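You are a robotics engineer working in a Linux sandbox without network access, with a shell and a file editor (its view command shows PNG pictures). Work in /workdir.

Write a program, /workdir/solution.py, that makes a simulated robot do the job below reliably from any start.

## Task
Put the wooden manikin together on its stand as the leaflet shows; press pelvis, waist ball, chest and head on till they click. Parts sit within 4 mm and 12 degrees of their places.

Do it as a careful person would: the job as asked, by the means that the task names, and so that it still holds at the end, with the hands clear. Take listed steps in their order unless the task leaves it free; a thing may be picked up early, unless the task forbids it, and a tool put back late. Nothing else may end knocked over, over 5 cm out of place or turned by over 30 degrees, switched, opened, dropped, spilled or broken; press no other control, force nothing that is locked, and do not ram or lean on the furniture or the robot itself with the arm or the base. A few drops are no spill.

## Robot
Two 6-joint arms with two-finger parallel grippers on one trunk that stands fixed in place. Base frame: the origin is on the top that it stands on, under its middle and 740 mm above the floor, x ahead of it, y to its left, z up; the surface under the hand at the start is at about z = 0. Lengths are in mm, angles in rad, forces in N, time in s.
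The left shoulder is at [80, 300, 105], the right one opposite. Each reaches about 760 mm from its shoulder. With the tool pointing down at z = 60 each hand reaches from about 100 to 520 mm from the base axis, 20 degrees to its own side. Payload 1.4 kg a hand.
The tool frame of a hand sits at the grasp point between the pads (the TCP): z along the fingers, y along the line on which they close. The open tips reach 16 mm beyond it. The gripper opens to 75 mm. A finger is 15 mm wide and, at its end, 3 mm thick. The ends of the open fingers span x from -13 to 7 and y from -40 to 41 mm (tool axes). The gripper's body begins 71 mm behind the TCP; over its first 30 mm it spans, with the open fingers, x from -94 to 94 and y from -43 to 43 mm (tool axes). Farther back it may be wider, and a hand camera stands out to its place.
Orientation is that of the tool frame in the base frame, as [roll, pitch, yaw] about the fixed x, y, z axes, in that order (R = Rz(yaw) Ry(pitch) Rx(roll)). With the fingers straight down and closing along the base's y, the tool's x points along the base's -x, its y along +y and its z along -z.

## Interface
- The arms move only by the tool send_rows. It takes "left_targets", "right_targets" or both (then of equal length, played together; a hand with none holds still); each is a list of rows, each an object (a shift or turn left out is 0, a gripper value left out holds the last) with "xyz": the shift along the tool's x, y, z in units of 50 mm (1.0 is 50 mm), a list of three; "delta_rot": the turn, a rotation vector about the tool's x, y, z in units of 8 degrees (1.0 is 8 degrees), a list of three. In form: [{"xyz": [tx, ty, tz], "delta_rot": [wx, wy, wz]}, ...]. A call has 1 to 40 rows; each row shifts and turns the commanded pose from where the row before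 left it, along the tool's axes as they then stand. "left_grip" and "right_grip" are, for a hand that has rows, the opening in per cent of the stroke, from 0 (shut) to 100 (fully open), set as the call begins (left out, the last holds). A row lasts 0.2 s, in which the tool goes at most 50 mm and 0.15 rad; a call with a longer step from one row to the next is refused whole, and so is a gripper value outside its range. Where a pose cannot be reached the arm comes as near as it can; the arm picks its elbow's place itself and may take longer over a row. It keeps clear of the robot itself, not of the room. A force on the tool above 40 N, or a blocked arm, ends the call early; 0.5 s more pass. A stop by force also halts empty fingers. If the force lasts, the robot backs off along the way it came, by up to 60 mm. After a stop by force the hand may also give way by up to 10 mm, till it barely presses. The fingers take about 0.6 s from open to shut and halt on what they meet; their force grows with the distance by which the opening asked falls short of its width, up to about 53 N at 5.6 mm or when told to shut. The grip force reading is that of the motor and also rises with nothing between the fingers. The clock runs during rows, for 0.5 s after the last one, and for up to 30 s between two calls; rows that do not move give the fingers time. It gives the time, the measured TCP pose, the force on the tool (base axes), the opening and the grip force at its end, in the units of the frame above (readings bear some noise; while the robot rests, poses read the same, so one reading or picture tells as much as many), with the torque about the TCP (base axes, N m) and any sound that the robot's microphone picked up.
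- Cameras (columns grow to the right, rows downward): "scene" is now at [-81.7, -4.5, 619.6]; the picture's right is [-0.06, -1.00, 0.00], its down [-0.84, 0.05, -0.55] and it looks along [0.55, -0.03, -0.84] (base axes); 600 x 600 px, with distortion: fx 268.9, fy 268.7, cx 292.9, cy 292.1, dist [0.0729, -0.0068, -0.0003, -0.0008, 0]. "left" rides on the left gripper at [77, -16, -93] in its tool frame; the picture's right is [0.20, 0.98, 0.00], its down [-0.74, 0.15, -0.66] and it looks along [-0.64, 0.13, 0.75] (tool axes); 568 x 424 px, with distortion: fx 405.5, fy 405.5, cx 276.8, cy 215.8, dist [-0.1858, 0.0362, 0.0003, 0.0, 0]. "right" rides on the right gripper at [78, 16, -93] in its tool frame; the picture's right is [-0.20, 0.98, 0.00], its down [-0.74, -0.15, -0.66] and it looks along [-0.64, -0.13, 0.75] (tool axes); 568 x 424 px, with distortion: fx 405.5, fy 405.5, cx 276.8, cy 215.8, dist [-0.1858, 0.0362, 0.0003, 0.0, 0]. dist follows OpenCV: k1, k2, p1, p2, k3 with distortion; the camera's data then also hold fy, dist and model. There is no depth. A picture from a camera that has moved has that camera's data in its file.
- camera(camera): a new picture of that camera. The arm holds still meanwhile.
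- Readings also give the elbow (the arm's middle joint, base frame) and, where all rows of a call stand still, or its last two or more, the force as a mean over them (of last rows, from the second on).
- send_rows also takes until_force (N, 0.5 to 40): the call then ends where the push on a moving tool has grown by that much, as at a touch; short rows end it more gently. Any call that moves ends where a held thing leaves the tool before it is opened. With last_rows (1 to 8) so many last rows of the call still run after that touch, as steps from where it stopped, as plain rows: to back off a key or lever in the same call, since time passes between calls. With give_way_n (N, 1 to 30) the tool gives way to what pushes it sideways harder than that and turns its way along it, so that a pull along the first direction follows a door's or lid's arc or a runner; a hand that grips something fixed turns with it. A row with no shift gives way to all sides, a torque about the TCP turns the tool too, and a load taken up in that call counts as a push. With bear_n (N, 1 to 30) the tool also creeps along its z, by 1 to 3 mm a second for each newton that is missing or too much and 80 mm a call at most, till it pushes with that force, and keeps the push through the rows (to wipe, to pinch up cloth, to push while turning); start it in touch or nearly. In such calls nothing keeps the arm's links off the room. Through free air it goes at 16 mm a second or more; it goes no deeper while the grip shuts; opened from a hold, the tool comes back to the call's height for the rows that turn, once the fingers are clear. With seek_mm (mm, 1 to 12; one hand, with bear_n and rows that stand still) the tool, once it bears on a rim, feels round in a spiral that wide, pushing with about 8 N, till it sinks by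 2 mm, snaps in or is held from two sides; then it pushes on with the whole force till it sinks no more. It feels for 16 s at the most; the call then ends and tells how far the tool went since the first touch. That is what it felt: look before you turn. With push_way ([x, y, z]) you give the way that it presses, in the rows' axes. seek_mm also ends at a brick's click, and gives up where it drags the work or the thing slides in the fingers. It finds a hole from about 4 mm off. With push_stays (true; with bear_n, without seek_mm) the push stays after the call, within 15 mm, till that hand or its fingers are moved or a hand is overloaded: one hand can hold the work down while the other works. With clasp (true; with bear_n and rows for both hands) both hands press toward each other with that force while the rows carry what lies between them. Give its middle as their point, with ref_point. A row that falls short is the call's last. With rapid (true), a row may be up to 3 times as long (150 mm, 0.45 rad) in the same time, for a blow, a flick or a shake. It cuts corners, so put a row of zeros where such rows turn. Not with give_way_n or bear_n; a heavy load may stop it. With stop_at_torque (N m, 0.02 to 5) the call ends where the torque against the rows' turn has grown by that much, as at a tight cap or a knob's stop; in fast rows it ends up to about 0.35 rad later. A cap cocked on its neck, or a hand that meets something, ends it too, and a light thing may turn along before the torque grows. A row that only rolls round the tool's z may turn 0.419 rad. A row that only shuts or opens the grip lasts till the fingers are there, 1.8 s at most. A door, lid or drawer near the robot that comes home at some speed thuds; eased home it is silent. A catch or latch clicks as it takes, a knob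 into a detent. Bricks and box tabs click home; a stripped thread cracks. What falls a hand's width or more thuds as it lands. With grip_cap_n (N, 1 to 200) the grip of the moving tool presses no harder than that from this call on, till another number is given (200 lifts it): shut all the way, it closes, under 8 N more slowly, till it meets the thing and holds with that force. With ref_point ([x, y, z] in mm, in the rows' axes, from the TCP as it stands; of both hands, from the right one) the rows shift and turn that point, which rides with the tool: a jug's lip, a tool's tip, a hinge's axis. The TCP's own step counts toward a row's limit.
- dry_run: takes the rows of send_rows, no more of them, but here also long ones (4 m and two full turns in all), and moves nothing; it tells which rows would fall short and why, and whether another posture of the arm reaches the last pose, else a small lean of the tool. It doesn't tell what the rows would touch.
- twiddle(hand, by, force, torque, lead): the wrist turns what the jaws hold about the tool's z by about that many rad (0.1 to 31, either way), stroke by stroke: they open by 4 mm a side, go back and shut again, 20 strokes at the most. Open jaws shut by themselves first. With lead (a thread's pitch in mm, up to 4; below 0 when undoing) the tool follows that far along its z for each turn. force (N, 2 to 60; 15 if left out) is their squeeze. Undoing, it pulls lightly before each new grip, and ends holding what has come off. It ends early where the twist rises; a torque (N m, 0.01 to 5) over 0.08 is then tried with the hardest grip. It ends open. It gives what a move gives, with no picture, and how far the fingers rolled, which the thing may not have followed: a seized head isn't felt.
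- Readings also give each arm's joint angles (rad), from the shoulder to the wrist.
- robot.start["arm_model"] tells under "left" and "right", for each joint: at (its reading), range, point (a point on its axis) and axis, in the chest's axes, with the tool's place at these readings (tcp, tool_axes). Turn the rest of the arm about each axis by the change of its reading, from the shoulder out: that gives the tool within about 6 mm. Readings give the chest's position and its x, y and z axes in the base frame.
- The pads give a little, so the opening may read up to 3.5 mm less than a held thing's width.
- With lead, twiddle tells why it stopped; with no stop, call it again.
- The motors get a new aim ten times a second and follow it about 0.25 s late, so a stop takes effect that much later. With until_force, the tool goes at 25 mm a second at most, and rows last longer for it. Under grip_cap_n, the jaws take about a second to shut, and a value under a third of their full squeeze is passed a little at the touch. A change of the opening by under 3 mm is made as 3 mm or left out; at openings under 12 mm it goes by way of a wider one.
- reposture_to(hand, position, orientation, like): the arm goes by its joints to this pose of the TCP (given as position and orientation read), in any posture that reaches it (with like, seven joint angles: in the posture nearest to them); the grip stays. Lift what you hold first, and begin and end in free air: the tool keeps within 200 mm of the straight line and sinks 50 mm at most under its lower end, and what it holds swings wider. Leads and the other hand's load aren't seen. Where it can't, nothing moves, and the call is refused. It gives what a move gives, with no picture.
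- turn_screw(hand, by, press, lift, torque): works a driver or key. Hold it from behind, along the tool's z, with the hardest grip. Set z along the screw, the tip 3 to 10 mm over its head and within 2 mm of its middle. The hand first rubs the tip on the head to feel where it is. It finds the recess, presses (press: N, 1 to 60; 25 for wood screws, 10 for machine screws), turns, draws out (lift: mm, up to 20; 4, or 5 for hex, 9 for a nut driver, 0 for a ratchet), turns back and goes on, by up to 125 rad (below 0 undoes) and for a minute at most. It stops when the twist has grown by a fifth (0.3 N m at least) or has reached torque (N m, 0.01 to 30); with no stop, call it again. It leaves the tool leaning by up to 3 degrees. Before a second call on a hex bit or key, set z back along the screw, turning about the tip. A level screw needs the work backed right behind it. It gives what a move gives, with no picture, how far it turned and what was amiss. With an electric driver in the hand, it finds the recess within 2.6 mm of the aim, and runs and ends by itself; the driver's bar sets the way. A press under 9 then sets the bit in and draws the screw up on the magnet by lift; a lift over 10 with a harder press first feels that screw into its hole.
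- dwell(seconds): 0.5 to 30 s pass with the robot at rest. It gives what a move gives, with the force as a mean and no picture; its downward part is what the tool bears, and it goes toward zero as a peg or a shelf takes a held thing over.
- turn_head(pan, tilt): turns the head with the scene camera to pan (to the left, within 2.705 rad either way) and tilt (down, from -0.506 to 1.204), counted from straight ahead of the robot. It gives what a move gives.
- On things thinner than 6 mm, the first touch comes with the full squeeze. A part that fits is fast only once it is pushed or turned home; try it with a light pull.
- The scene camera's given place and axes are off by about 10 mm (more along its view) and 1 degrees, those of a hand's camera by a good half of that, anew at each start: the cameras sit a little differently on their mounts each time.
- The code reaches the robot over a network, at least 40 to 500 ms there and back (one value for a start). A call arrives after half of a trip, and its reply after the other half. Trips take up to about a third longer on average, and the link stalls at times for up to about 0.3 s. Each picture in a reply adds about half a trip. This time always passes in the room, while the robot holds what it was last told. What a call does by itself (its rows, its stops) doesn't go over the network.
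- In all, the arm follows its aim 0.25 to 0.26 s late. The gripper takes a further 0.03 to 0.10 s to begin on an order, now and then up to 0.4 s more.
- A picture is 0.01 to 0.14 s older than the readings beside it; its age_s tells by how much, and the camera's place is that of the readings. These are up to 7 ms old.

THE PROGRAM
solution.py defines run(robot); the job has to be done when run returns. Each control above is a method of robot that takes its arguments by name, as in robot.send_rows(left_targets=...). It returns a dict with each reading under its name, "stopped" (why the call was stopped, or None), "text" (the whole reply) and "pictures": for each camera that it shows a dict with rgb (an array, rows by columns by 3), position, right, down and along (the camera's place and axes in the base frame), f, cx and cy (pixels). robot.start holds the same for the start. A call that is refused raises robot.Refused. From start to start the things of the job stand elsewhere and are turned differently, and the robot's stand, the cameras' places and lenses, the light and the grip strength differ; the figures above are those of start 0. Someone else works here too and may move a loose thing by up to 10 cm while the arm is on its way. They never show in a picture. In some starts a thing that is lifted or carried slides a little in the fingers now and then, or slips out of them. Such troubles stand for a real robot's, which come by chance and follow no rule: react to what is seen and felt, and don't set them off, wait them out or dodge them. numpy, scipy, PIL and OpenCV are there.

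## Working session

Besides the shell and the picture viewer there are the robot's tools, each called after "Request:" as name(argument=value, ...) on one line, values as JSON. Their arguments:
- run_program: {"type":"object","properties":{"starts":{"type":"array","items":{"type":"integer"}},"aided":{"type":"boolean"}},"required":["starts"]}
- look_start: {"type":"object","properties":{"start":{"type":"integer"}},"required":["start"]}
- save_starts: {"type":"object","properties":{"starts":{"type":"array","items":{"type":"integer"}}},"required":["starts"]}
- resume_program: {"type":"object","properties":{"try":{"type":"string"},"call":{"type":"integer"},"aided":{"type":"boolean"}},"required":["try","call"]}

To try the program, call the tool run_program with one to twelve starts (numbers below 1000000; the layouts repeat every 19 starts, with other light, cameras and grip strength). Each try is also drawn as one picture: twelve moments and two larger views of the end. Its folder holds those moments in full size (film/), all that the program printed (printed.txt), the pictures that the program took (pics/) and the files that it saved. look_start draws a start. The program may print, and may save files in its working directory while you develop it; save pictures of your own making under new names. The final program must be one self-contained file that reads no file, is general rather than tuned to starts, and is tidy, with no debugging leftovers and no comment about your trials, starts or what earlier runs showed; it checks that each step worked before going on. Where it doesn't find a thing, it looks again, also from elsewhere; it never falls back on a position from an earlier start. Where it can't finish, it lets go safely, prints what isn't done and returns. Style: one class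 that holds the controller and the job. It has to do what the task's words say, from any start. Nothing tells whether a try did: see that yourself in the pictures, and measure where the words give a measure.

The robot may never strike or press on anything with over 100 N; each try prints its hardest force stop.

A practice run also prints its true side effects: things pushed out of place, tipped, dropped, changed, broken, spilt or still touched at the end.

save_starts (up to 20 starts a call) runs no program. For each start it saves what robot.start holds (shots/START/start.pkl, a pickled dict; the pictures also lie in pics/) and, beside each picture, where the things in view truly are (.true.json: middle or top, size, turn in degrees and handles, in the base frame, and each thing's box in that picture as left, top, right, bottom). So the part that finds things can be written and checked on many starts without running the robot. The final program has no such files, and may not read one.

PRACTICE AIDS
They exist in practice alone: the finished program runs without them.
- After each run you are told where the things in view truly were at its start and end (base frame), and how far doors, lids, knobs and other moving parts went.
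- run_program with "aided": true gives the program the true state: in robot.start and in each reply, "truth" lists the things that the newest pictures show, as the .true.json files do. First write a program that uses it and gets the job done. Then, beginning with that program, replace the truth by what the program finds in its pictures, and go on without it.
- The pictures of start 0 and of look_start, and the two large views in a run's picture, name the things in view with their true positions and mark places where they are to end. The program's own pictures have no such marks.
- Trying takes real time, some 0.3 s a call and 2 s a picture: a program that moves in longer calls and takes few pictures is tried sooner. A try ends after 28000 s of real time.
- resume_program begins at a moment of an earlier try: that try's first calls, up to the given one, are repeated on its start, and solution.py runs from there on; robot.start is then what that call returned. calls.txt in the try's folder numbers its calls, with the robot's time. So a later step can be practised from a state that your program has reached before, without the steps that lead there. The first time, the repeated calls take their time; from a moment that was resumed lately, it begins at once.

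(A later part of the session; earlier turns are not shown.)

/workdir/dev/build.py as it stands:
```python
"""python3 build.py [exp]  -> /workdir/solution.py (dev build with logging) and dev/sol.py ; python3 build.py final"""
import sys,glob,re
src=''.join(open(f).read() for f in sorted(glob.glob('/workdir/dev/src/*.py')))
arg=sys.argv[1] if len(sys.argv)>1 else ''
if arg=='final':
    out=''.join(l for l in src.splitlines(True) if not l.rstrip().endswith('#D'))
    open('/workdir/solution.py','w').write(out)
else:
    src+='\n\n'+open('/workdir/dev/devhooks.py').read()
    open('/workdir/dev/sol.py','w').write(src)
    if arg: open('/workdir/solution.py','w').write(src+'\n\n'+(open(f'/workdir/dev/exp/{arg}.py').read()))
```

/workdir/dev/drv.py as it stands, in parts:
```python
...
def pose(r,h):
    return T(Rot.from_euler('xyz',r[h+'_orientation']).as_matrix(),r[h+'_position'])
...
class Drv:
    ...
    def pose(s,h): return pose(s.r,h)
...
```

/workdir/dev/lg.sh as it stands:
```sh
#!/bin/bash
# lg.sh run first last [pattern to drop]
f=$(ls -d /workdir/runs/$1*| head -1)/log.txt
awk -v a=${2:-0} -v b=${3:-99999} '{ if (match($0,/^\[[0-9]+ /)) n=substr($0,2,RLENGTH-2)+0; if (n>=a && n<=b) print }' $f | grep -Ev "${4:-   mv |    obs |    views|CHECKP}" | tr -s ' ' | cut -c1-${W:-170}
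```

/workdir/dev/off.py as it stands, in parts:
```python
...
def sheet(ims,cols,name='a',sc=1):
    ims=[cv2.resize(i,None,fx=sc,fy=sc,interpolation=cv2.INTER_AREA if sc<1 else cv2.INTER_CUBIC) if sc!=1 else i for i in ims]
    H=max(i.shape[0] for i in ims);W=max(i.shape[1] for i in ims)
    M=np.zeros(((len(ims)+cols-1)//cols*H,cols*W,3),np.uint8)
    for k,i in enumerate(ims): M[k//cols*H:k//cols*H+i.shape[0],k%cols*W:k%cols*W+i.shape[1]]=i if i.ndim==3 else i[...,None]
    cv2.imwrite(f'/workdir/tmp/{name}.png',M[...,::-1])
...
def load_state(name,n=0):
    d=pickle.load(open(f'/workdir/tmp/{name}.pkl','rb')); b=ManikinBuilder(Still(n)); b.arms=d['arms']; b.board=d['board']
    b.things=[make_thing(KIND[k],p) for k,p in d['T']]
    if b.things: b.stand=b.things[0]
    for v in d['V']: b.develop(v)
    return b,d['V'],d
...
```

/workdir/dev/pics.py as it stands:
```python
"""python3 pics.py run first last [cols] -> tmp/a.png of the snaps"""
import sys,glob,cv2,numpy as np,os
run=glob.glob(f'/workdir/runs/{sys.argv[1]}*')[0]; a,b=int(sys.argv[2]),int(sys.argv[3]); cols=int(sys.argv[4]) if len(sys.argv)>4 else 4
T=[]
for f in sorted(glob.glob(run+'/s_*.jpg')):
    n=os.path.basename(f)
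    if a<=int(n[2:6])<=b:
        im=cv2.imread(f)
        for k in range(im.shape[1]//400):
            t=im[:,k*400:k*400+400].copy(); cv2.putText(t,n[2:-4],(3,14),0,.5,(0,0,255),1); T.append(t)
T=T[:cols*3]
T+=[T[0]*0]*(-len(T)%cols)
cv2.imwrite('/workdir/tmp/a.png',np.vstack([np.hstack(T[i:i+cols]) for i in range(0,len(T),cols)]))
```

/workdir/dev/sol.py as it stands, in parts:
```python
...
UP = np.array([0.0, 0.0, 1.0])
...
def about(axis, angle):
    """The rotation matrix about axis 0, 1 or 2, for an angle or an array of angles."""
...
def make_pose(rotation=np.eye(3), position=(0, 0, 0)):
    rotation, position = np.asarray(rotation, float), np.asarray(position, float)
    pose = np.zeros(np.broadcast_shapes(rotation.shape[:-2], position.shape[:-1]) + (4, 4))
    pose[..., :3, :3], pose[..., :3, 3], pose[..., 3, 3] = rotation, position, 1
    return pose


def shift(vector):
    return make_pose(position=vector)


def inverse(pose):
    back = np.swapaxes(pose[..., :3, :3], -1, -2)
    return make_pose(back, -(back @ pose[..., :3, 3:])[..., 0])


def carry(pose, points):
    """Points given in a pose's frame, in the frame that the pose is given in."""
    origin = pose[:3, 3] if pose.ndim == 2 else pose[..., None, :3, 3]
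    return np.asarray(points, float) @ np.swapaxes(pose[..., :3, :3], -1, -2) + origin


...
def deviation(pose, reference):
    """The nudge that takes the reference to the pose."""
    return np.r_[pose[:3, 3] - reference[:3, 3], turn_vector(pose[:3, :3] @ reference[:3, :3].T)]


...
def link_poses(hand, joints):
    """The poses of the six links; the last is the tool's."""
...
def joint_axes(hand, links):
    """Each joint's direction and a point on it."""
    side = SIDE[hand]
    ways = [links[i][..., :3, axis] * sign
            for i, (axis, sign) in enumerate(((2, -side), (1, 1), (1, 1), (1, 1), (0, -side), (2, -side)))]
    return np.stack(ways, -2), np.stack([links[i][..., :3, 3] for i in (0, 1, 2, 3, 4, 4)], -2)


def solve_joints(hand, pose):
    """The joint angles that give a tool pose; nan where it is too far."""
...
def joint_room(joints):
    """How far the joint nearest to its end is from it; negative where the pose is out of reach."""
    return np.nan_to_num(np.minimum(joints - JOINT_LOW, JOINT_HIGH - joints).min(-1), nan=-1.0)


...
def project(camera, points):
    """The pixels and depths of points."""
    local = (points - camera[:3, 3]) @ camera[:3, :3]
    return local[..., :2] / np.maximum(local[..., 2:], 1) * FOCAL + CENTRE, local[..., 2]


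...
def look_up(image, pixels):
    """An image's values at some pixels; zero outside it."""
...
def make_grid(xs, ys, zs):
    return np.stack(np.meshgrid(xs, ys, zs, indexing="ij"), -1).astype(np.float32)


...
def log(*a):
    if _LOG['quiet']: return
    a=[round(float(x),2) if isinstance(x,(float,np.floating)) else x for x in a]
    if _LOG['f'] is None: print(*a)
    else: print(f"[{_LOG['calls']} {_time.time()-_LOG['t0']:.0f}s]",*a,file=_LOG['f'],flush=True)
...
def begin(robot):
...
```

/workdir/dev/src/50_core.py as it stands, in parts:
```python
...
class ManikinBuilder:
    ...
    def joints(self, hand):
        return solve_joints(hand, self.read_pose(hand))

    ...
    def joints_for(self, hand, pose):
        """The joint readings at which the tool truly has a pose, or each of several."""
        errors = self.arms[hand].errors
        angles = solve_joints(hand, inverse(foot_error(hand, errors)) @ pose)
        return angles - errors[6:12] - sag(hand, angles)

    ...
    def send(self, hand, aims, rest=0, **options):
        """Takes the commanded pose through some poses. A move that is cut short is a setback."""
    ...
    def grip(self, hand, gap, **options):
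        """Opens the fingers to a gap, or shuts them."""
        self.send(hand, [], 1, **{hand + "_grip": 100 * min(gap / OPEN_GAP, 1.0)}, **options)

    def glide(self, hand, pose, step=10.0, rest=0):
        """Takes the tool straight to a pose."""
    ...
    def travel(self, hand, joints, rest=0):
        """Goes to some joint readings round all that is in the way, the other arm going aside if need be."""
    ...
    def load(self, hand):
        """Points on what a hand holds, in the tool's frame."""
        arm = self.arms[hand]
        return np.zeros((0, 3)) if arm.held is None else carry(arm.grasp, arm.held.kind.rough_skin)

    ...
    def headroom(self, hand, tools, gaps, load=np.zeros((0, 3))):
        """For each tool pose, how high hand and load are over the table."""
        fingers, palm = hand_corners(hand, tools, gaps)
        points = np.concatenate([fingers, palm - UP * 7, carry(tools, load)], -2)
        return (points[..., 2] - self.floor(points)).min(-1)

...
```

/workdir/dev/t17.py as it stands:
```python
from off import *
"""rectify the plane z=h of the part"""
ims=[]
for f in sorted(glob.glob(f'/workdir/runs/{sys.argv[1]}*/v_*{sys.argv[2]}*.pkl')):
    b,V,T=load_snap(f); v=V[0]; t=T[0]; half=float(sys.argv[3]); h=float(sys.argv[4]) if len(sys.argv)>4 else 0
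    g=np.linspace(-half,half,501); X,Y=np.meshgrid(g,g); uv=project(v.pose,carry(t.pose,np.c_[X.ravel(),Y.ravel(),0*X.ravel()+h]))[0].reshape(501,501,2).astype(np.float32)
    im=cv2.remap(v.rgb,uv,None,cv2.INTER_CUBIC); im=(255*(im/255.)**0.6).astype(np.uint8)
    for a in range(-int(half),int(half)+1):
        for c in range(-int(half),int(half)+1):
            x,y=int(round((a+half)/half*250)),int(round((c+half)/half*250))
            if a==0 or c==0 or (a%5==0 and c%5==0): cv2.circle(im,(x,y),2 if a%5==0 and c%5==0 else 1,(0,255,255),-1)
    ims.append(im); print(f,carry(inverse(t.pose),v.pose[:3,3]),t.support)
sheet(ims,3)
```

```bash
cd /workdir/dev; export OMP_NUM_THREADS=1 OPENBLAS_NUM_THREADS=1; sed -i 's/sheet(ims,3)/sheet(ims,4,sc=0.75)/' t17.py; python3 t17.py 019 '[sp][he][il][nv]' 25; cp ../tmp/a.png ../tmp/b.png; ./lg.sh 019 360 413 'views|obs st'| cut -c1-150; python3 pics.py 019 363 413 6
```

```text
/workdir/runs/019_start0/v_0164_shin0.pkl [   2.75    0.75 -164.22] 0.6760858855783569
/workdir/runs/019_start0/v_0168_shin1.pkl [  77.49   -1.29 -147.9 ] 0.7283207553721409
/workdir/runs/019_start0/v_0338_pelvi0.pkl [  -9.43    6.89 -169.09] 0.6407785947983504
/workdir/runs/019_start0/v_0342_pelvi1.pkl [  70.68    1.37 -156.51] 0.6548836533556142
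[360 533s] mv l 2 at [323.8 -48.9 200. ] lag [-0.8 1.4 -4. ] F [-0.6, -0.8, -0.2] gap 60.5 26.6 
[361 534s] mv l 2 at [324.3 -48.5 200.1] lag [-0.9 1.6 -4. ] F [-1.5, 1.2, -1.6] gap 60.5 26.1 
[363 535s] obs thigh [ 0.03 0.19 -0.04 0.01 0.06 0.32] 0.54 134
[363 535s] obs thigh [-0.02 0.13 0.08 -0.04 0.06 0.2 ] 0.6 179
[363 535s] obs pelvis [ 0.09 -0.18 -0.07 -0.29 1.36 0.05] 0.48 183
[363 535s] miss [-0.35 0.01 0.17 -0.21 -1.39 -0.22]
[364 540s] mv l 9 at [325.6 -49.5 195.8] lag [ 0.4 0.4 -0.5] F [2.0, -5.4, 6.8] gap 60.5 26.4 
[364 540s] height 9.37 [ 1.81 -1.26]
[365 546s] mv l 12 at [326.4 -49.9 195.9] lag [1.2 0. 2.5] F [-0.7, 0.5, 0.5] gap 60.5 26.4 
[365 546s] height 9.5 [ 2.68 -1.82]
[366 554s] mv l 15 at [328.8 -50.3 196.1] lag [ 3.8 -0.3 6.7] F [-1.0, 1.3, 0.6] gap 60.5 26.1 
[366 554s] height 9.76 [ 5.31 -2.36]
[368 556s] obs thigh [-0.29 0.27 -0.15 -0.29 -0.1 -1.2 ] 0.54 132
[368 556s] obs thigh [-0.58 -0.11 -0.03 0.08 0.06 0.01] 0.63 175
[368 556s] obs pelvis [ 0.1 0.61 0.1 -0.06 1.08 -0.73] 0.52 181
[369 558s] mv l 2 at [327.8 -49. 203.7] lag [ 2.6 1.2 -3.5] F [-1.0, 4.0, -2.7] gap 60.5 26.4 
[371 560s] obs thigh [-0.29 -0.39 0.15 0.3 0.28 0.28] 0.57 135
[371 560s] obs thigh [ 0.3 0.06 -0.19 0.07 -0.03 -0.18] 0.63 178
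[371 560s] obs pelvis [-0.11 -0.25 -0.41 0.12 0.57 0.43] 0.49 188
[371 560s] miss [-3.56 0.03 -3.31 -0.21 -2.64 0.13]
[372 561s] mv l 4 at [326.3 -49.1 196.6] lag [ 1.2 0.2 -7.3] F [1.2, -2.5, 1.1] gap 60.5 26.5 
[373 562s] mv l 2 at [325.4 -49.4 197.9] lag [ 2.1 -0.2 -8. ] F [1.0, -1.8, -0.3] gap 60.5 26.3 
[374 563s] mv l 2 at [323.3 -48.1 201.3] lag [ 1.2 0.8 -6. ] F [2.7, -6.1, 2.0] gap 60.5 26.7 
[376 565s] obs thigh [ 0.21 0.04 0. -0.11 -0.01 0.19] 0.57 136
[376 565s] obs thigh [ 0.09 -0.02 0.18 -0.17 0. 0.24] 0.63 182
[376 565s] obs pelvis [-0.1 0.27 0.07 0.01 -0.54 0.03] 0.5 185
[376 565s] miss [-0.3 -1.02 -1.04 -0.22 -0.2 -0.24]
[377 566s] mv l 2 at [322.5 -47.6 202.4] lag [ 0.8 1.9 -4.3] F [1.1, -4.4, 2.8] gap 60.5 26.3 
[378 567s] mv l 2 at [322.6 -48. 201.4] lag [ 0.7 2.3 -4. ] F [0.7, -0.7, 0.7] gap 60.5 26.0 
[379 568s] mv l 2 at [322.6 -48. 201.4] lag [ 0.7 3.1 -3.3] F [-0.6, 0.4, -1.1] gap 60.5 26.5 
[381 569s] obs thigh [ 0.03 0.11 0.05 0.03 -0. 0.24] 0.57 137
[381 569s] obs thigh [-0.05 0.07 0.03 0.03 0.06 0.42] 0.63 181
[381 569s] obs pelvis [0.1 0.12 0.13 0.12 0.02 0.37] 0.5 184
[381 569s] miss [-0.36 -1.31 -1.26 -0.51 -0.36 -0.61]
[382 570s] mv l 2 at [322.8 -49.5 199. ] lag [ 1.4 2.1 -4.8] F [0.3, -1.1, 0.0] gap 60.5 26.0 
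[383 571s] mv l 2 at [321.8 -50. 199.4] lag [ 0.8 1.3 -5. ] F [0.9, -0.5, -0.7] gap 60.5 25.8 
[384 572s] mv l 2 at [321.8 -50. 199.4] lag [ 0.6 0.8 -5.4] F [1.5, -1.8, -0.2] gap 60.5 26.5 
[386 574s] obs thigh [ 0. -0.01 0.02 0.03 -0.03 0.24] 0.58 136
[386 574s] obs thigh [ 0.09 -0.01 0.02 -0.04 -0.07 -0.2 ] 0.63 181
[386 574s] obs pelvis [-0.32 -0.44 -0.27 -0.21 0.48 -0.65] 0.49 182
[386 574s] miss [ 0.59 1.18 0.98 -0.2 -0.68 0.49]
[387 575s] mv l 2 at [321.8 -48.8 199.8] lag [ 0.6 1.3 -5.8] F [-0.3, 1.4, -2.1] gap 60.5 25.7 
[389 576s] obs thigh [-0.17 -0.17 -0.07 0.05 -0.2 -0.64] 0.56 132
[389 576s] obs thigh [-0.27 -0.15 -0.04 0.02 -0.1 -0.02] 0.63 179
[389 576s] obs pelvis [-0.23 -0.09 0.25 -0.06 0. -0.49] 0.5 182
[389 576s] miss [ 3.36 0.06 0.29 -0.34 -0.68 0.72]
[390 577s] mv l 2 at [322.9 -49.1 200.7] lag [-0.6 1.2 -4.7] F [-0.2, 1.4, -0.7] gap 60.5 25.7 
[391 578s] mv l 2 at [323.1 -49.2 200.2] lag [-1.3 1.1 -4.8] F [-1.4, 0.2, -2.5] gap 60.5 26.1 
[392 579s] mv l 2 at [324.9 -48. 200.3] lag [-0.5 2.1 -4.7] F [-0.1, -1.4, 0.2] gap 60.5 25.7 
[394 580s] obs thigh [ 0.59 0.23 0.01 -0. -0.13 -0.17] 0.56 134
[394 580s] obs thigh [ 0.27 0.14 -0.04 0.02 0.15 0.28] 0.62 180
[394 580s] obs pelvis [-0.04 -0.53 -0.1 -0. -0.13 0.76] 0.5 185
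[395 584s] mv l 10 at [325.6 -49.1 195.2] lag [ 0.1 0.8 -1.5] F [0.0, -2.3, 2.5] gap 60.5 26.1 
[395 584s] height 8.88 [ 1.61 -1.08]
[396 592s] mv l 12 at [326.3 -48.3 192.4] lag [ 0.8 1.6 -1.3] F [0.5, -0.9, 1.9] gap 60.5 26.0 
[396 592s] height 6.07 [ 2.36 -0.25]
[397 599s] mv l 10 at [326.8 -49. 187.3] lag [1. 0.6 0.6] F [0.4, -1.0, 2.4] gap 60.5 25.8 
[397 599s] deeper 0.99 [ 2.9 -0.95]
[399 601s] obs thigh [-0.31 -0.25 -0.04 0.01 0.22 -1.08] 0.54 117
[399 601s] obs thigh [-0.21 -0.24 0.06 -0.08 0.12 0.48] 0.7 149
[399 601s] obs pelvis [-0.11 0.82 -0. -0.09 3.74 0.22] 0.47 172
[399 601s] seated [ 3.1 0.15 0.98 -0.5 3.4 1.09]
[400 605s] mv l 4 at [328.3 -48.4 185.6] lag [2.9 1.4 4.8] F [0.9, -2.7, 3.4] gap 60.5 25.9 
[400 605s] press -0.66 {"left joints allow a turn about the tool's z of"}
[401 608s] mv l 4 at [328.8 -47.9 185.2] lag [ 2.6 1.1 10.3] F [0.5, -1.9, 5.3] gap 60.5 25.6 
[401 608s] press -1.0 {"left joints allow a turn about the tool's z of"}
[402 612s] mv l 4 at [329.2 -47.7 184.9] lag [ 2.6 0.9 15.9] F [-0.3, -0.3, 6.5] gap 60.5 26.0 
[402 612s] press -1.27 {"left joints allow a turn about the tool's z of"}
[403 616s] mv l 4 at [329. -47.1 183.4] lag [ 2.4 1.4 20.4] F [-1.8, -0.4, 8.2] gap 60.5 26.1 ['heard: snap']
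[403 616s] press -2.71 {"left joints allow a turn about the tool's z of", 'heard'}
[404 619s] mv l 4 at [328.9 -47.4 182.5] lag [ 2.4 1. 25.4] F [-4.5, 3.1, 7.9] gap 60.5 26.1 
[404 619s] press -3.55 {"left joints allow a turn about the tool's z of"}
[405 624s] mv l 4 at [329.1 -48. 181.9] lag [ 2.6 0.3 30.7] F [-3.5, 0.6, 10.3] gap 60.5 26.0 
[405 624s] press -4.03 {"left joints allow a turn about the tool's z of"}
[406 628s] mv l 4 at [328.9 -48.2 181.6] lag [ 2.5 0. 36.4] F [-3.8, 0.2, 14.1] gap 60.5 25.6 
[406 628s] press -4.3 {"left joints allow a turn about the tool's z of"}
[407 632s] mv l 4 at [328.9 -48.1 180.8] lag [ 2.6 0. 41.5] F [-5.3, 1.7, 13.4] gap 60.2 31.2 
[407 632s] press -4.94 {"left joints allow a turn about the tool's z of"}
[408 636s] mv l 4 at [329. -48.3 180.3] lag [ 2.7 -0.3 46.9] F [-6.3, 1.7, 14.4] gap 60.2 31.5 
[408 636s] press -5.41 {"left joints allow a turn about the tool's z of"}
[409 643s] mv l 8 at [328.6 -48.3 182.4] lag [-0.9 -0.4 3.1] F [0.3, -5.2, 6.5] gap 60.2 30.8 
[410 645s] mv l 1 {'left_grip': 91.6} at [328.6 -47.8 176.9] lag [-0.2 0.6 -2.5] F [-3.1, 8.7, -4.6] gap 68.2 0.2 
[411 646s] mv l 8 at [299.5 -45.4 193.3] lag [ 2.3 0.5 -10. ] F [0.1, -0.1, -0.8] gap 68.2 0.0 
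[413 648s] obs thigh [ 0.42 -0.1 -0.17 -0.02 0.45 -0.01] 0.51 84
[413 648s] obs thigh [ 0.62 -0.14 -0.16 0.05 0.12 -0.5 ] 0.7 111
[413 648s] obs pelvis [ 27.89 -3.36 -15.33 -0.55 -0.1 0.36] 0.12 175
[413 648s] left [ 5.85 -0.24 -7.6 -3.3 -2.15 1.76]
[413 648s] CHECKPOINT 413 640.9
[413 648s] PLAN waist ball left 1.41 [ 302.08 -185.21 8.77] [333.21 -47.12 189.91] [-3.63 0.77 17.85] [ 0.73 -0.15 -0.67]
```

View /workdir/tmp/b.png

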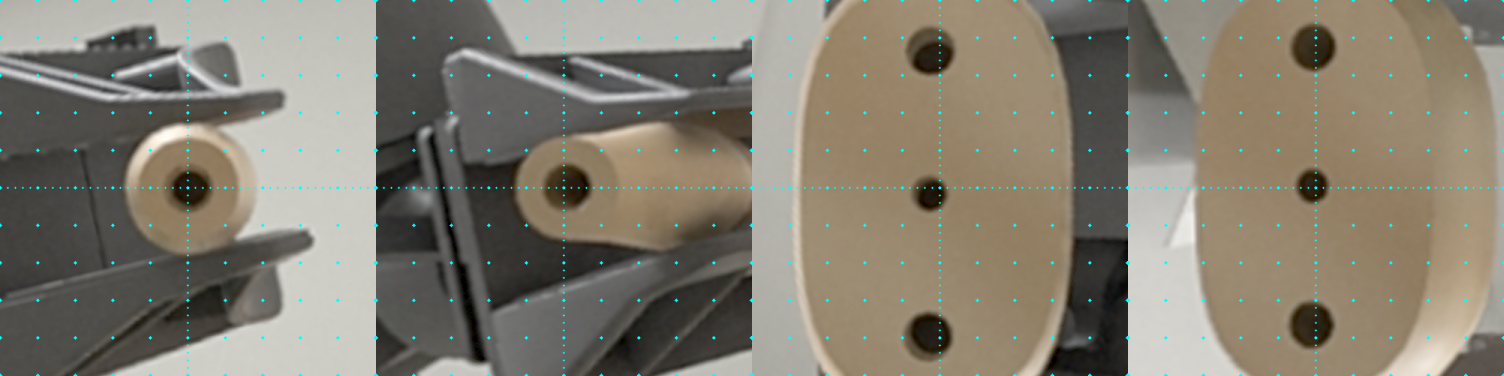

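```bash
cd /workdir/dev; python3 - <<'E'
import cv2,numpy as np
f=lambda n:cv2.imread(f'/workdir/runs/019_start0/s_{n:04d}_obs.jpg')
cv2.imwrite('/workdir/tmp/a.png',np.vstack([np.hstack([f(363),f(368)]),np.hstack([f(399),f(413)])]))
E
```

```text
(no output)
```

View /workdir/tmp/a.png

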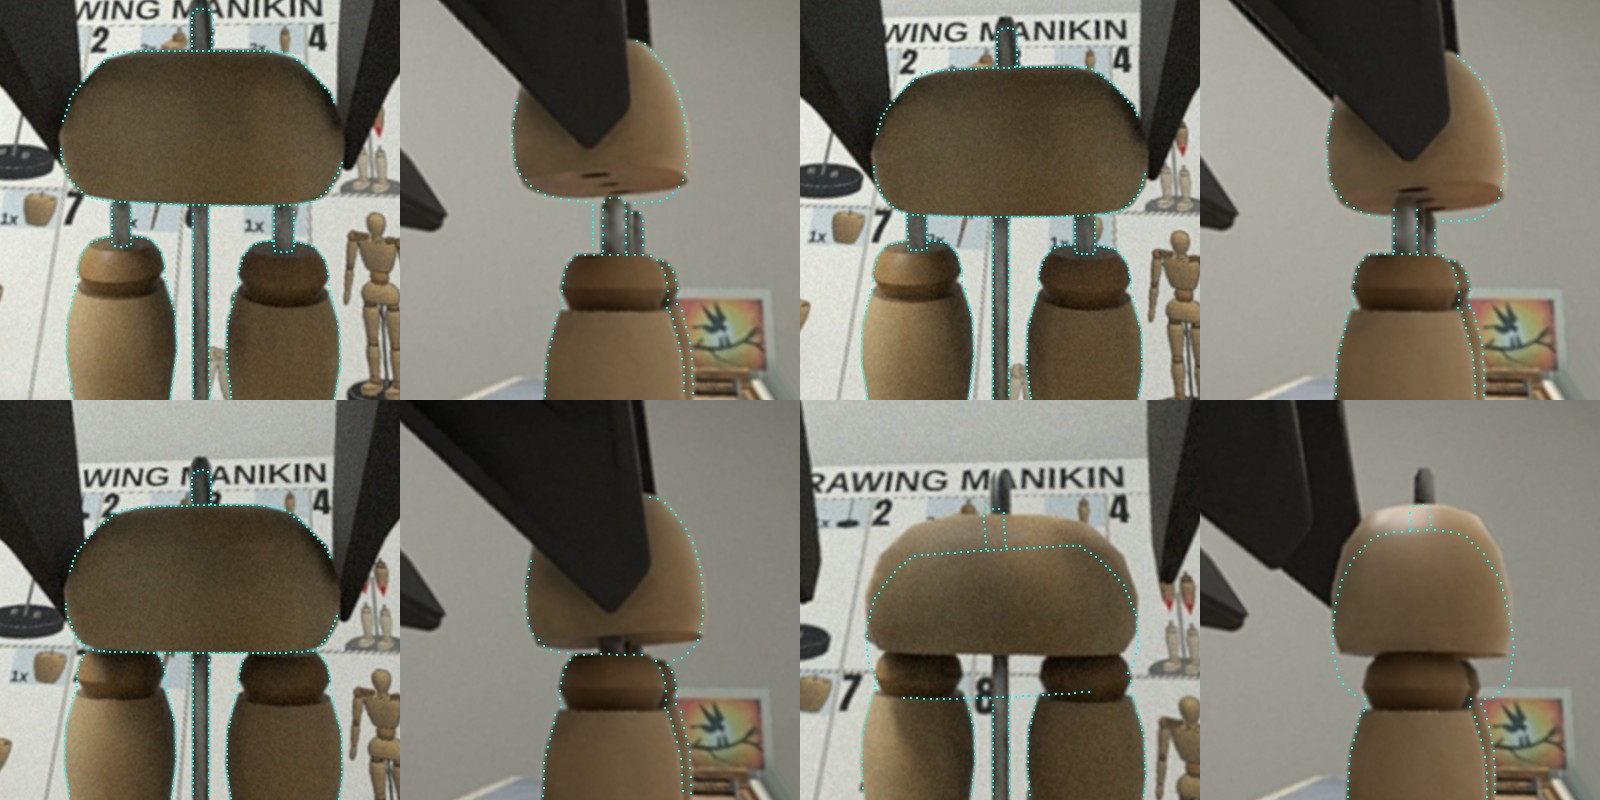

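```bash
cd /workdir/dev; cat > exp/k1.py <<'E'
def run(robot):
    b=begin(robot); h='left'; arm=b.arms[h]; rec=[]
    def note(tag): 
        r=b.reading; rec.append((tag,solve_joints(h,arm.aim),b.joints(h),r.get(h+'_mean force',r[h+'_force']),r[h+'_moment']))
    try:
        b.grip(h,0)
        for n,R in enumerate([about(2,-0.9)@about(1,np.pi-0.75),about(2,-1.5)@about(1,np.pi-0.9),about(2,-0.3)@about(1,np.pi-0.2)]):
            T=make_pose(R,(300,140,60)); 
            if n<2: T=T@make_pose(about(2,np.pi)) if joint_room(solve_joints(h,T))<0.05 else T
            log(joint_room(solve_joints(h,T)))
            b.travel(h,b.joints_for(h,T)); hr=b.headroom(h,T,0.); b.glide(h,shift(-UP*hr)@T,step=5,rest=3); P=arm.aim; note(n)
            for o in [(0,0,8),(0,0,16),(0,0,24),(4,0,24),(-4,0,24),(0,4,24),(0,-4,24),(0,0,36),(0,0,16)]:
                b.send(h,[shift(np.multiply(o,(1,1,-1)))@P],4); note(n)
            b.send(h,[P],3); note(n)
            b.send(h,[],10,bear_n=15,push_way=(P[:3,:3].T@-UP).tolist()); log(b.reading['text'].replace('\n',' | ')[:900])
            b.send(h,[shift(UP*15)@P,shift(UP*30)@P],3)
    except Exception: log(_tb.format_exc())
    _pk.dump(rec,open('rec.pkl','wb'))
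E
python3 build.py k1; echo /workdir/runs/012_start0/ck_0056.pkl > resume.txt
```

```text
(no output)
```

Request:
resume_program(try="012_start0", call=56)

```text
start 0: the program ran to its end; ended at 150 s after 20 calls; force stops 1, the hardest at 43 N; side effects: none; picture: runs/020_start0/film.png
truly, at the start (base frame, mm): manikin foot middle [224.0, 218.0, 25.0], turned 157.0 degrees; manikin shin middle [381.0, 49.0, 44.0], turned -43.0 degrees; manikin thigh middle [231.0, 35.0, 46.0], turned -99.0 degrees; manikin foot middle [468.0, 127.0, 25.0], turned -140.0 degrees; manikin shin middle [215.0, 95.0, 44.0], turned -165.0 degrees; manikin thigh middle [221.0, -139.0, 46.0], turned 63.0 degrees; manikin arm middle [425.0, 211.0, 88.0], turned 90.0 degrees; manikin arm middle [425.0, -281.0, 88.0], turned -90.0 degrees; manikin pelvis middle [148.0, -69.0, 21.0], turned -13.0 degrees; manikin waist ball middle [307.0, -177.0, 26.0], turned -152.0 degrees; manikin chest middle [440.0, -23.0, 27.0], turned 173.0 degrees; manikin head middle [196.0, -292.0, 17.0], turned -118.0 degrees; folded orange t-shirt middle [335.0, 432.0, 31.0], turned -89.0 degrees; folded orange t-shirt middle [343.0, 437.0, 10.0], turned -91.0 degrees; blue towel middle [329.0, -541.0, 27.0], its own corners [[376.0, -579.0, 7.0], [429.0, -474.0, 9.0], [271.0, -449.0, 7.0], [244.0, -633.0, 50.0]], 24% lying open; white tray middle [370.0, -540.0, 13.0], turned -90.0 degrees
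truly, at the end (base frame, mm): manikin foot middle [225.0, 217.0, 25.0], turned 156.0 degrees; manikin shin middle [381.0, 49.0, 44.0], turned -43.0 degrees; manikin thigh middle [231.0, 35.0, 46.0], turned -99.0 degrees; manikin foot middle [468.0, 127.0, 25.0], turned -140.0 degrees; manikin shin middle [215.0, 95.0, 44.0], turned -165.0 degrees; manikin thigh middle [221.0, -139.0, 46.0], turned 63.0 degrees; manikin arm middle [425.0, 211.0, 88.0], turned 90.0 degrees; manikin arm middle [425.0, -282.0, 88.0], turned -90.0 degrees; manikin pelvis middle [148.0, -69.0, 21.0], turned -13.0 degrees; manikin waist ball middle [307.0, -177.0, 26.0], turned -152.0 degrees; manikin chest middle [440.0, -23.0, 27.0], turned 173.0 degrees; manikin head middle [196.0, -292.0, 17.0], turned -118.0 degrees; manikin stand middle [335.0, -40.0, 94.0], turned -90.0 degrees; manikin kit board middle [460.0, -40.0, 72.0], turned -90.0 degrees; blue towel middle [329.0, -541.0, 27.0], its own corners [[376.0, -579.0, 7.0], [429.0, -474.0, 9.0], [271.0, -449.0, 7.0], [244.0, -633.0, 50.0]], 24% lying open; white tray middle [370.0, -540.0, 13.0], turned -90.0 degrees
```

```bash
cd /workdir/dev; W=420 ./lg.sh 020 0 999 xxx | grep -v " mv l 5 "; cat > t18.py <<'E'
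from off import *
rec=pickle.load(open(glob.glob(f'/workdir/runs/{sys.argv[1]}*/rec.pkl')[0],'rb'))
TAU=[];DQ=[]
for tag,qc,q,F,M in rec:
    L=link_poses('left',q); w,p=joint_axes('left',L); J=np.c_[np.cross(w,L[-1][:3,3]-p)/1000,w]
    tau=J@np.r_[F,M]; TAU.append(tau); DQ.append(q-qc)
    print(tag,'lag',(deviation(L[-1],link_poses('left',qc)[-1])*[1,1,1,1e3,1e3,1e3]).round(1),'F',np.round(F,1),M,'dq',((q-qc)*1e3).round(0),'tau',tau.round(1))
TAU=np.array(TAU);DQ=np.array(DQ); print((TAU*DQ).sum(0)/(DQ**2).sum(0))
E
python3 t18.py 020 | tr -s ' '
```

```text
[56 0s] resumed /workdir/runs/012_start0/ck_0056.pkl 112.4 112.4 [([306.3, 414.2, 247.0], [306.2, 414.2, 246.9]), ([306.1, -414.5, 248.5], [306.2, -414.4, 248.4])]
[57 1s] mv l 1 {'left_grip': 0.0} at [309.1 411. 255.3] lag [-0.7 0.9 -2. ] F [-0.5, -0.8, -1.1] gap 0.0 36.8 
[57 1s] 0.54
[58 3s] mv l 14 at [300.5 141.6 62. ] lag [0.1 1. 1.9] F [1.2, -1.2, 2.8] gap 0.0 37.9 
[59 5s] mv l 11 at [299.4 141.4 25.9] lag [-1. 0.8 1.1] F [0.9, -0.4, 0.6] gap 0.0 36.9 
[69 43s] mv l 4 at [302.1 137.3 25.4] lag [ 2.4 -2.5 0.5] F [0.6, -0.9, -1.0] gap 0.0 37.5 
[70 51s] mv l 10 {'bear_n': 15, 'push_way': [0.6580280977759496, 0.008313937901200066, 0.7529474755744521]} at [320.7 128.1 24.1] lag [ 21.9 -11.2 -1.6] F [-2.4, 3.3, 15.3] gap 0.0 37.2 
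[70 51s] t: 138.4 | left_position: [323.3, 137.6, 17.5] | left_orientation: [3.091, 0.819, 2.204] | left_force: [-2.4, 3.3, 15.3] | left_mean force: [-1.59, 0.75, 12.58] | left_moment: [0.98, 0.95, -0.09] | left_finger_gap: 0.0 | left_grip_force: 37.2 | left_joint angles: [0.435, -0.201, 0.0, 2.639, -0.066, 1.258, -0.354] | left_elbow: [29.9, 313.8, 364.1] | right_position: [306.2, -414.5, 248.4] | right_orientation:
[71 55s] 0.69
[72 57s] mv l 12 at [298.3 141.7 29.9] lag [ -1.8 1.8 -30.3] F [2.0, 0.3, 2.7] gap 0.0 37.3 
[73 62s] mv l 9 at [312.8 136.2 23.4] lag [13.3 -3.2 -7.5] F [-4.0, 3.0, 16.8] gap 0.0 37.3 
[76 70s] Traceback (most recent call last):
 File "solution.py", line 1701, in run
 b.send(h,[shift(np.multiply(o,(1,1,-1)))@P],4); note(n)
 ~~~~~~^^^^^^^^^^^^^^^^^^^^^^^^^^^^^^^^^^^^^^^^
 File "solution.py", line 870, in send
 raise Setback(f"the {hand} arm stopped: {self.reading['stopped'] or 'out of reach'}")
RuntimeError: the left arm stopped: stopped in row 2 (left hand): the force on the tool passed its limit at 43 N (the readings are from after the stop); the commanded pose is now the measured one

0 lag [-1. 0.8 1.1 -3.6 1.5 3.7] F [ 0.6 -0.2 1.3] [0.04, 0.02, 0.0] dq [-3. -9. 2. 6. -3. 3.] tau [-0. -0.4 -0.6 -0.2 0. -0. ]
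0 lag [ 4.2 -2.4 8. -18.1 -23.5 4. ] F [-1.3 1.5 5.6] [0.03, 0.11, 0.03] dq [ -1. -20. -6. -5. -3. 6.] tau [-0.2 -1.2 -1.1 -0.2 -0.1 0.1]
0 lag [ 14.1 -7.7 15.1 -40.5 -63. -0.3] F [-0.2 0.1 5.1] [0.0, -0.05, 0.06] dq [ -2. -16. -16. -44. -10. 5.] tau [-0.1 -1.5 -1.7 -0.7 -0.1 0. ]
0 lag [ 19. -12. 22.4 -53.7 -88.7 -1.5] F [-0. 0.9 9. ] [0.37, 0.37, 0.03] dq [ 5. -27. -25. -54. -6. 10.] tau [-0.2 -2. -2.4 -0.6 0. 0. ]
0 lag [ 17.7 -11.9 22.5 -56.1 -85.4 0.4] F [-3.3 0.2 8.3] [0.3, 0.41, 0.06] dq [ 5. -32. -22. -52. -8. 15.] tau [ 0.4 -1.6 -1.3 -0. -0.4 0.2]
0 lag [ 22. -12.1 22.4 -50.4 -96.5 -1.1] F [ 4.9 -0.5 7.1] [0.48, 0.55, -0.15] dq [ 4. -18. -30. -63. -1. 5.] tau [-0.5 -1.7 -3.3 -1.2 0.2 -0.2]
0 lag [ 18.4 -13.5 22.5 -61.4 -86.8 -0.6] F [-1. -3.4 7.4] [0.62, 0.59, 0.05] dq [ 8. -27. -23. -61. -11. 20.] tau [ 1. -1.4 -1.9 -0.3 -0.5 0.2]
0 lag [ 19.2 -8.6 22.5 -50.5 -93. -2.9] F [-1.9 2.8 9. ] [0.47, 0.35, 0.05] dq [ -7. -34. -20. -50. -11. -4.] tau [-0.5 -1.8 -1.5 -0.1 0.2 -0. ]
0 lag [ 21.3 -11.5 32. -50.5 -89.3 6.6] F [-3.1 -0.2 24.9] [2.05, 1.96, -0.03] dq [ 3. -58. -52. 3. 0. 13.] tau [ 0.6 -4.3 -4.8 -0.2 -0.2 0.2]
0 lag [ 15.5 -8.5 14.9 -43.5 -75.7 -3.9] F [ 0.2 -1.5 0.8] [-0.07, -0.06, 0.01] dq [ -1. -14. -9. -64. -9. 1.] tau [ 0.3 -0.4 -0.6 -0.4 -0.2 0. ]
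0 lag [ 2.4 -2.5 0.5 -13.5 -13.2 -2.7] F [ 0.4 -0.8 -2.9] [-0.1, -0.08, -0.04] dq [ 0. 3. 6. -28. -7. 2.] tau [ 0.2 0.6 0.6 0.1 -0.1 -0. ]
1 lag [ 13.3 -3.2 -7.5 -33.3 -44.4 14.1] F [-3.9 4.1 18.3] [1.02, 0.2, 0.24] dq [ -10. 38. 27. -129. -20. 19.] tau [-0.7 -4. -2.8 0.2 -0.5 0.4]
1 lag [ 16.8 -1.7 -1.7 -39.9 -45.1 29.3] F [-3.7 7.3 23.3] [1.46, 0.29, 0.23] dq [ -20. 29. 13. -116. -25. 30.] tau [-1.5 -5.1 -3.9 0.1 -0.2 0.3]
1 lag [ 19.8 -0.4 5.3 -41.9 -40.4 47.2] F [-6.8 9.4 31.8] [2.05, 0.43, 0.28] dq [-27. 14. -5. -93. -24. 47.] tau [-1.7 -6.9 -4.7 0.5 -0.4 0.5]
[66.42 13.49 65.5 1.56 15.2 11.33]
```

```bash
cd /workdir/dev; export OMP_NUM_THREADS=1 OPENBLAS_NUM_THREADS=1; cat > t19.py <<'E'
from off import *
ims=[]
for n in sys.argv[1:]:
    b,V,d=load_state('all'+n,int(n))
    P=[t for t in b.things if t.kind.name=='post']; mid=(P[0].pose[:3,3]+P[1].pose[:3,3])/2; w=P[0].pose[:3,3]-P[1].pose[:3,3]; F=make_pose(about(2,np.arctan2(-w[0],w[1])),mid)
    xs=np.arange(120,-330,-0.9); ys=np.arange(350,-350,-0.9); G=carry(F,make_grid(xs,ys,[3.0]).reshape(-1,3)).astype(np.float32)
    S=[];
    for v in V:
        uv,z=project(v.pose,G); ok=(look_up(v.open,uv)>0.9)&(z>30); c=look_up(v.rgb,uv).astype(np.float16); c[~ok]=np.nan; S.append(c)
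    import warnings; warnings.simplefilter('ignore')
    S=np.array(S); im=np.concatenate([np.nan_to_num(np.nanmedian(S[:,k:k+50000].astype(np.float32),0)) for k in range(0,S.shape[1],50000)]).reshape(len(xs),len(ys),3); im=(255*(im/255)**0.8).astype(np.uint8)
    for x in range(-300,101,50): cv2.putText(im,str(x),(0,int((120-x)/0.9)+4),0,.4,(255,0,0))
    for y in range(-300,301,50): cv2.putText(im,'|'+str(y),(int((350-y)/0.9)-2,12),0,.4,(255,0,0))
    ims.append(im); print(n,carry(inverse(F),b.stand.pose[:3,3]))
sheet(ims,2)
E
python3 t19.py 7 10 15 3
```

```text
7 [-90.05  -5.05  -0.05]
10 [-89.98  -5.03   0.02]
15 [-89.9   -4.95  -0.02]
3 [-90.03  -5.02   0.  ]
```

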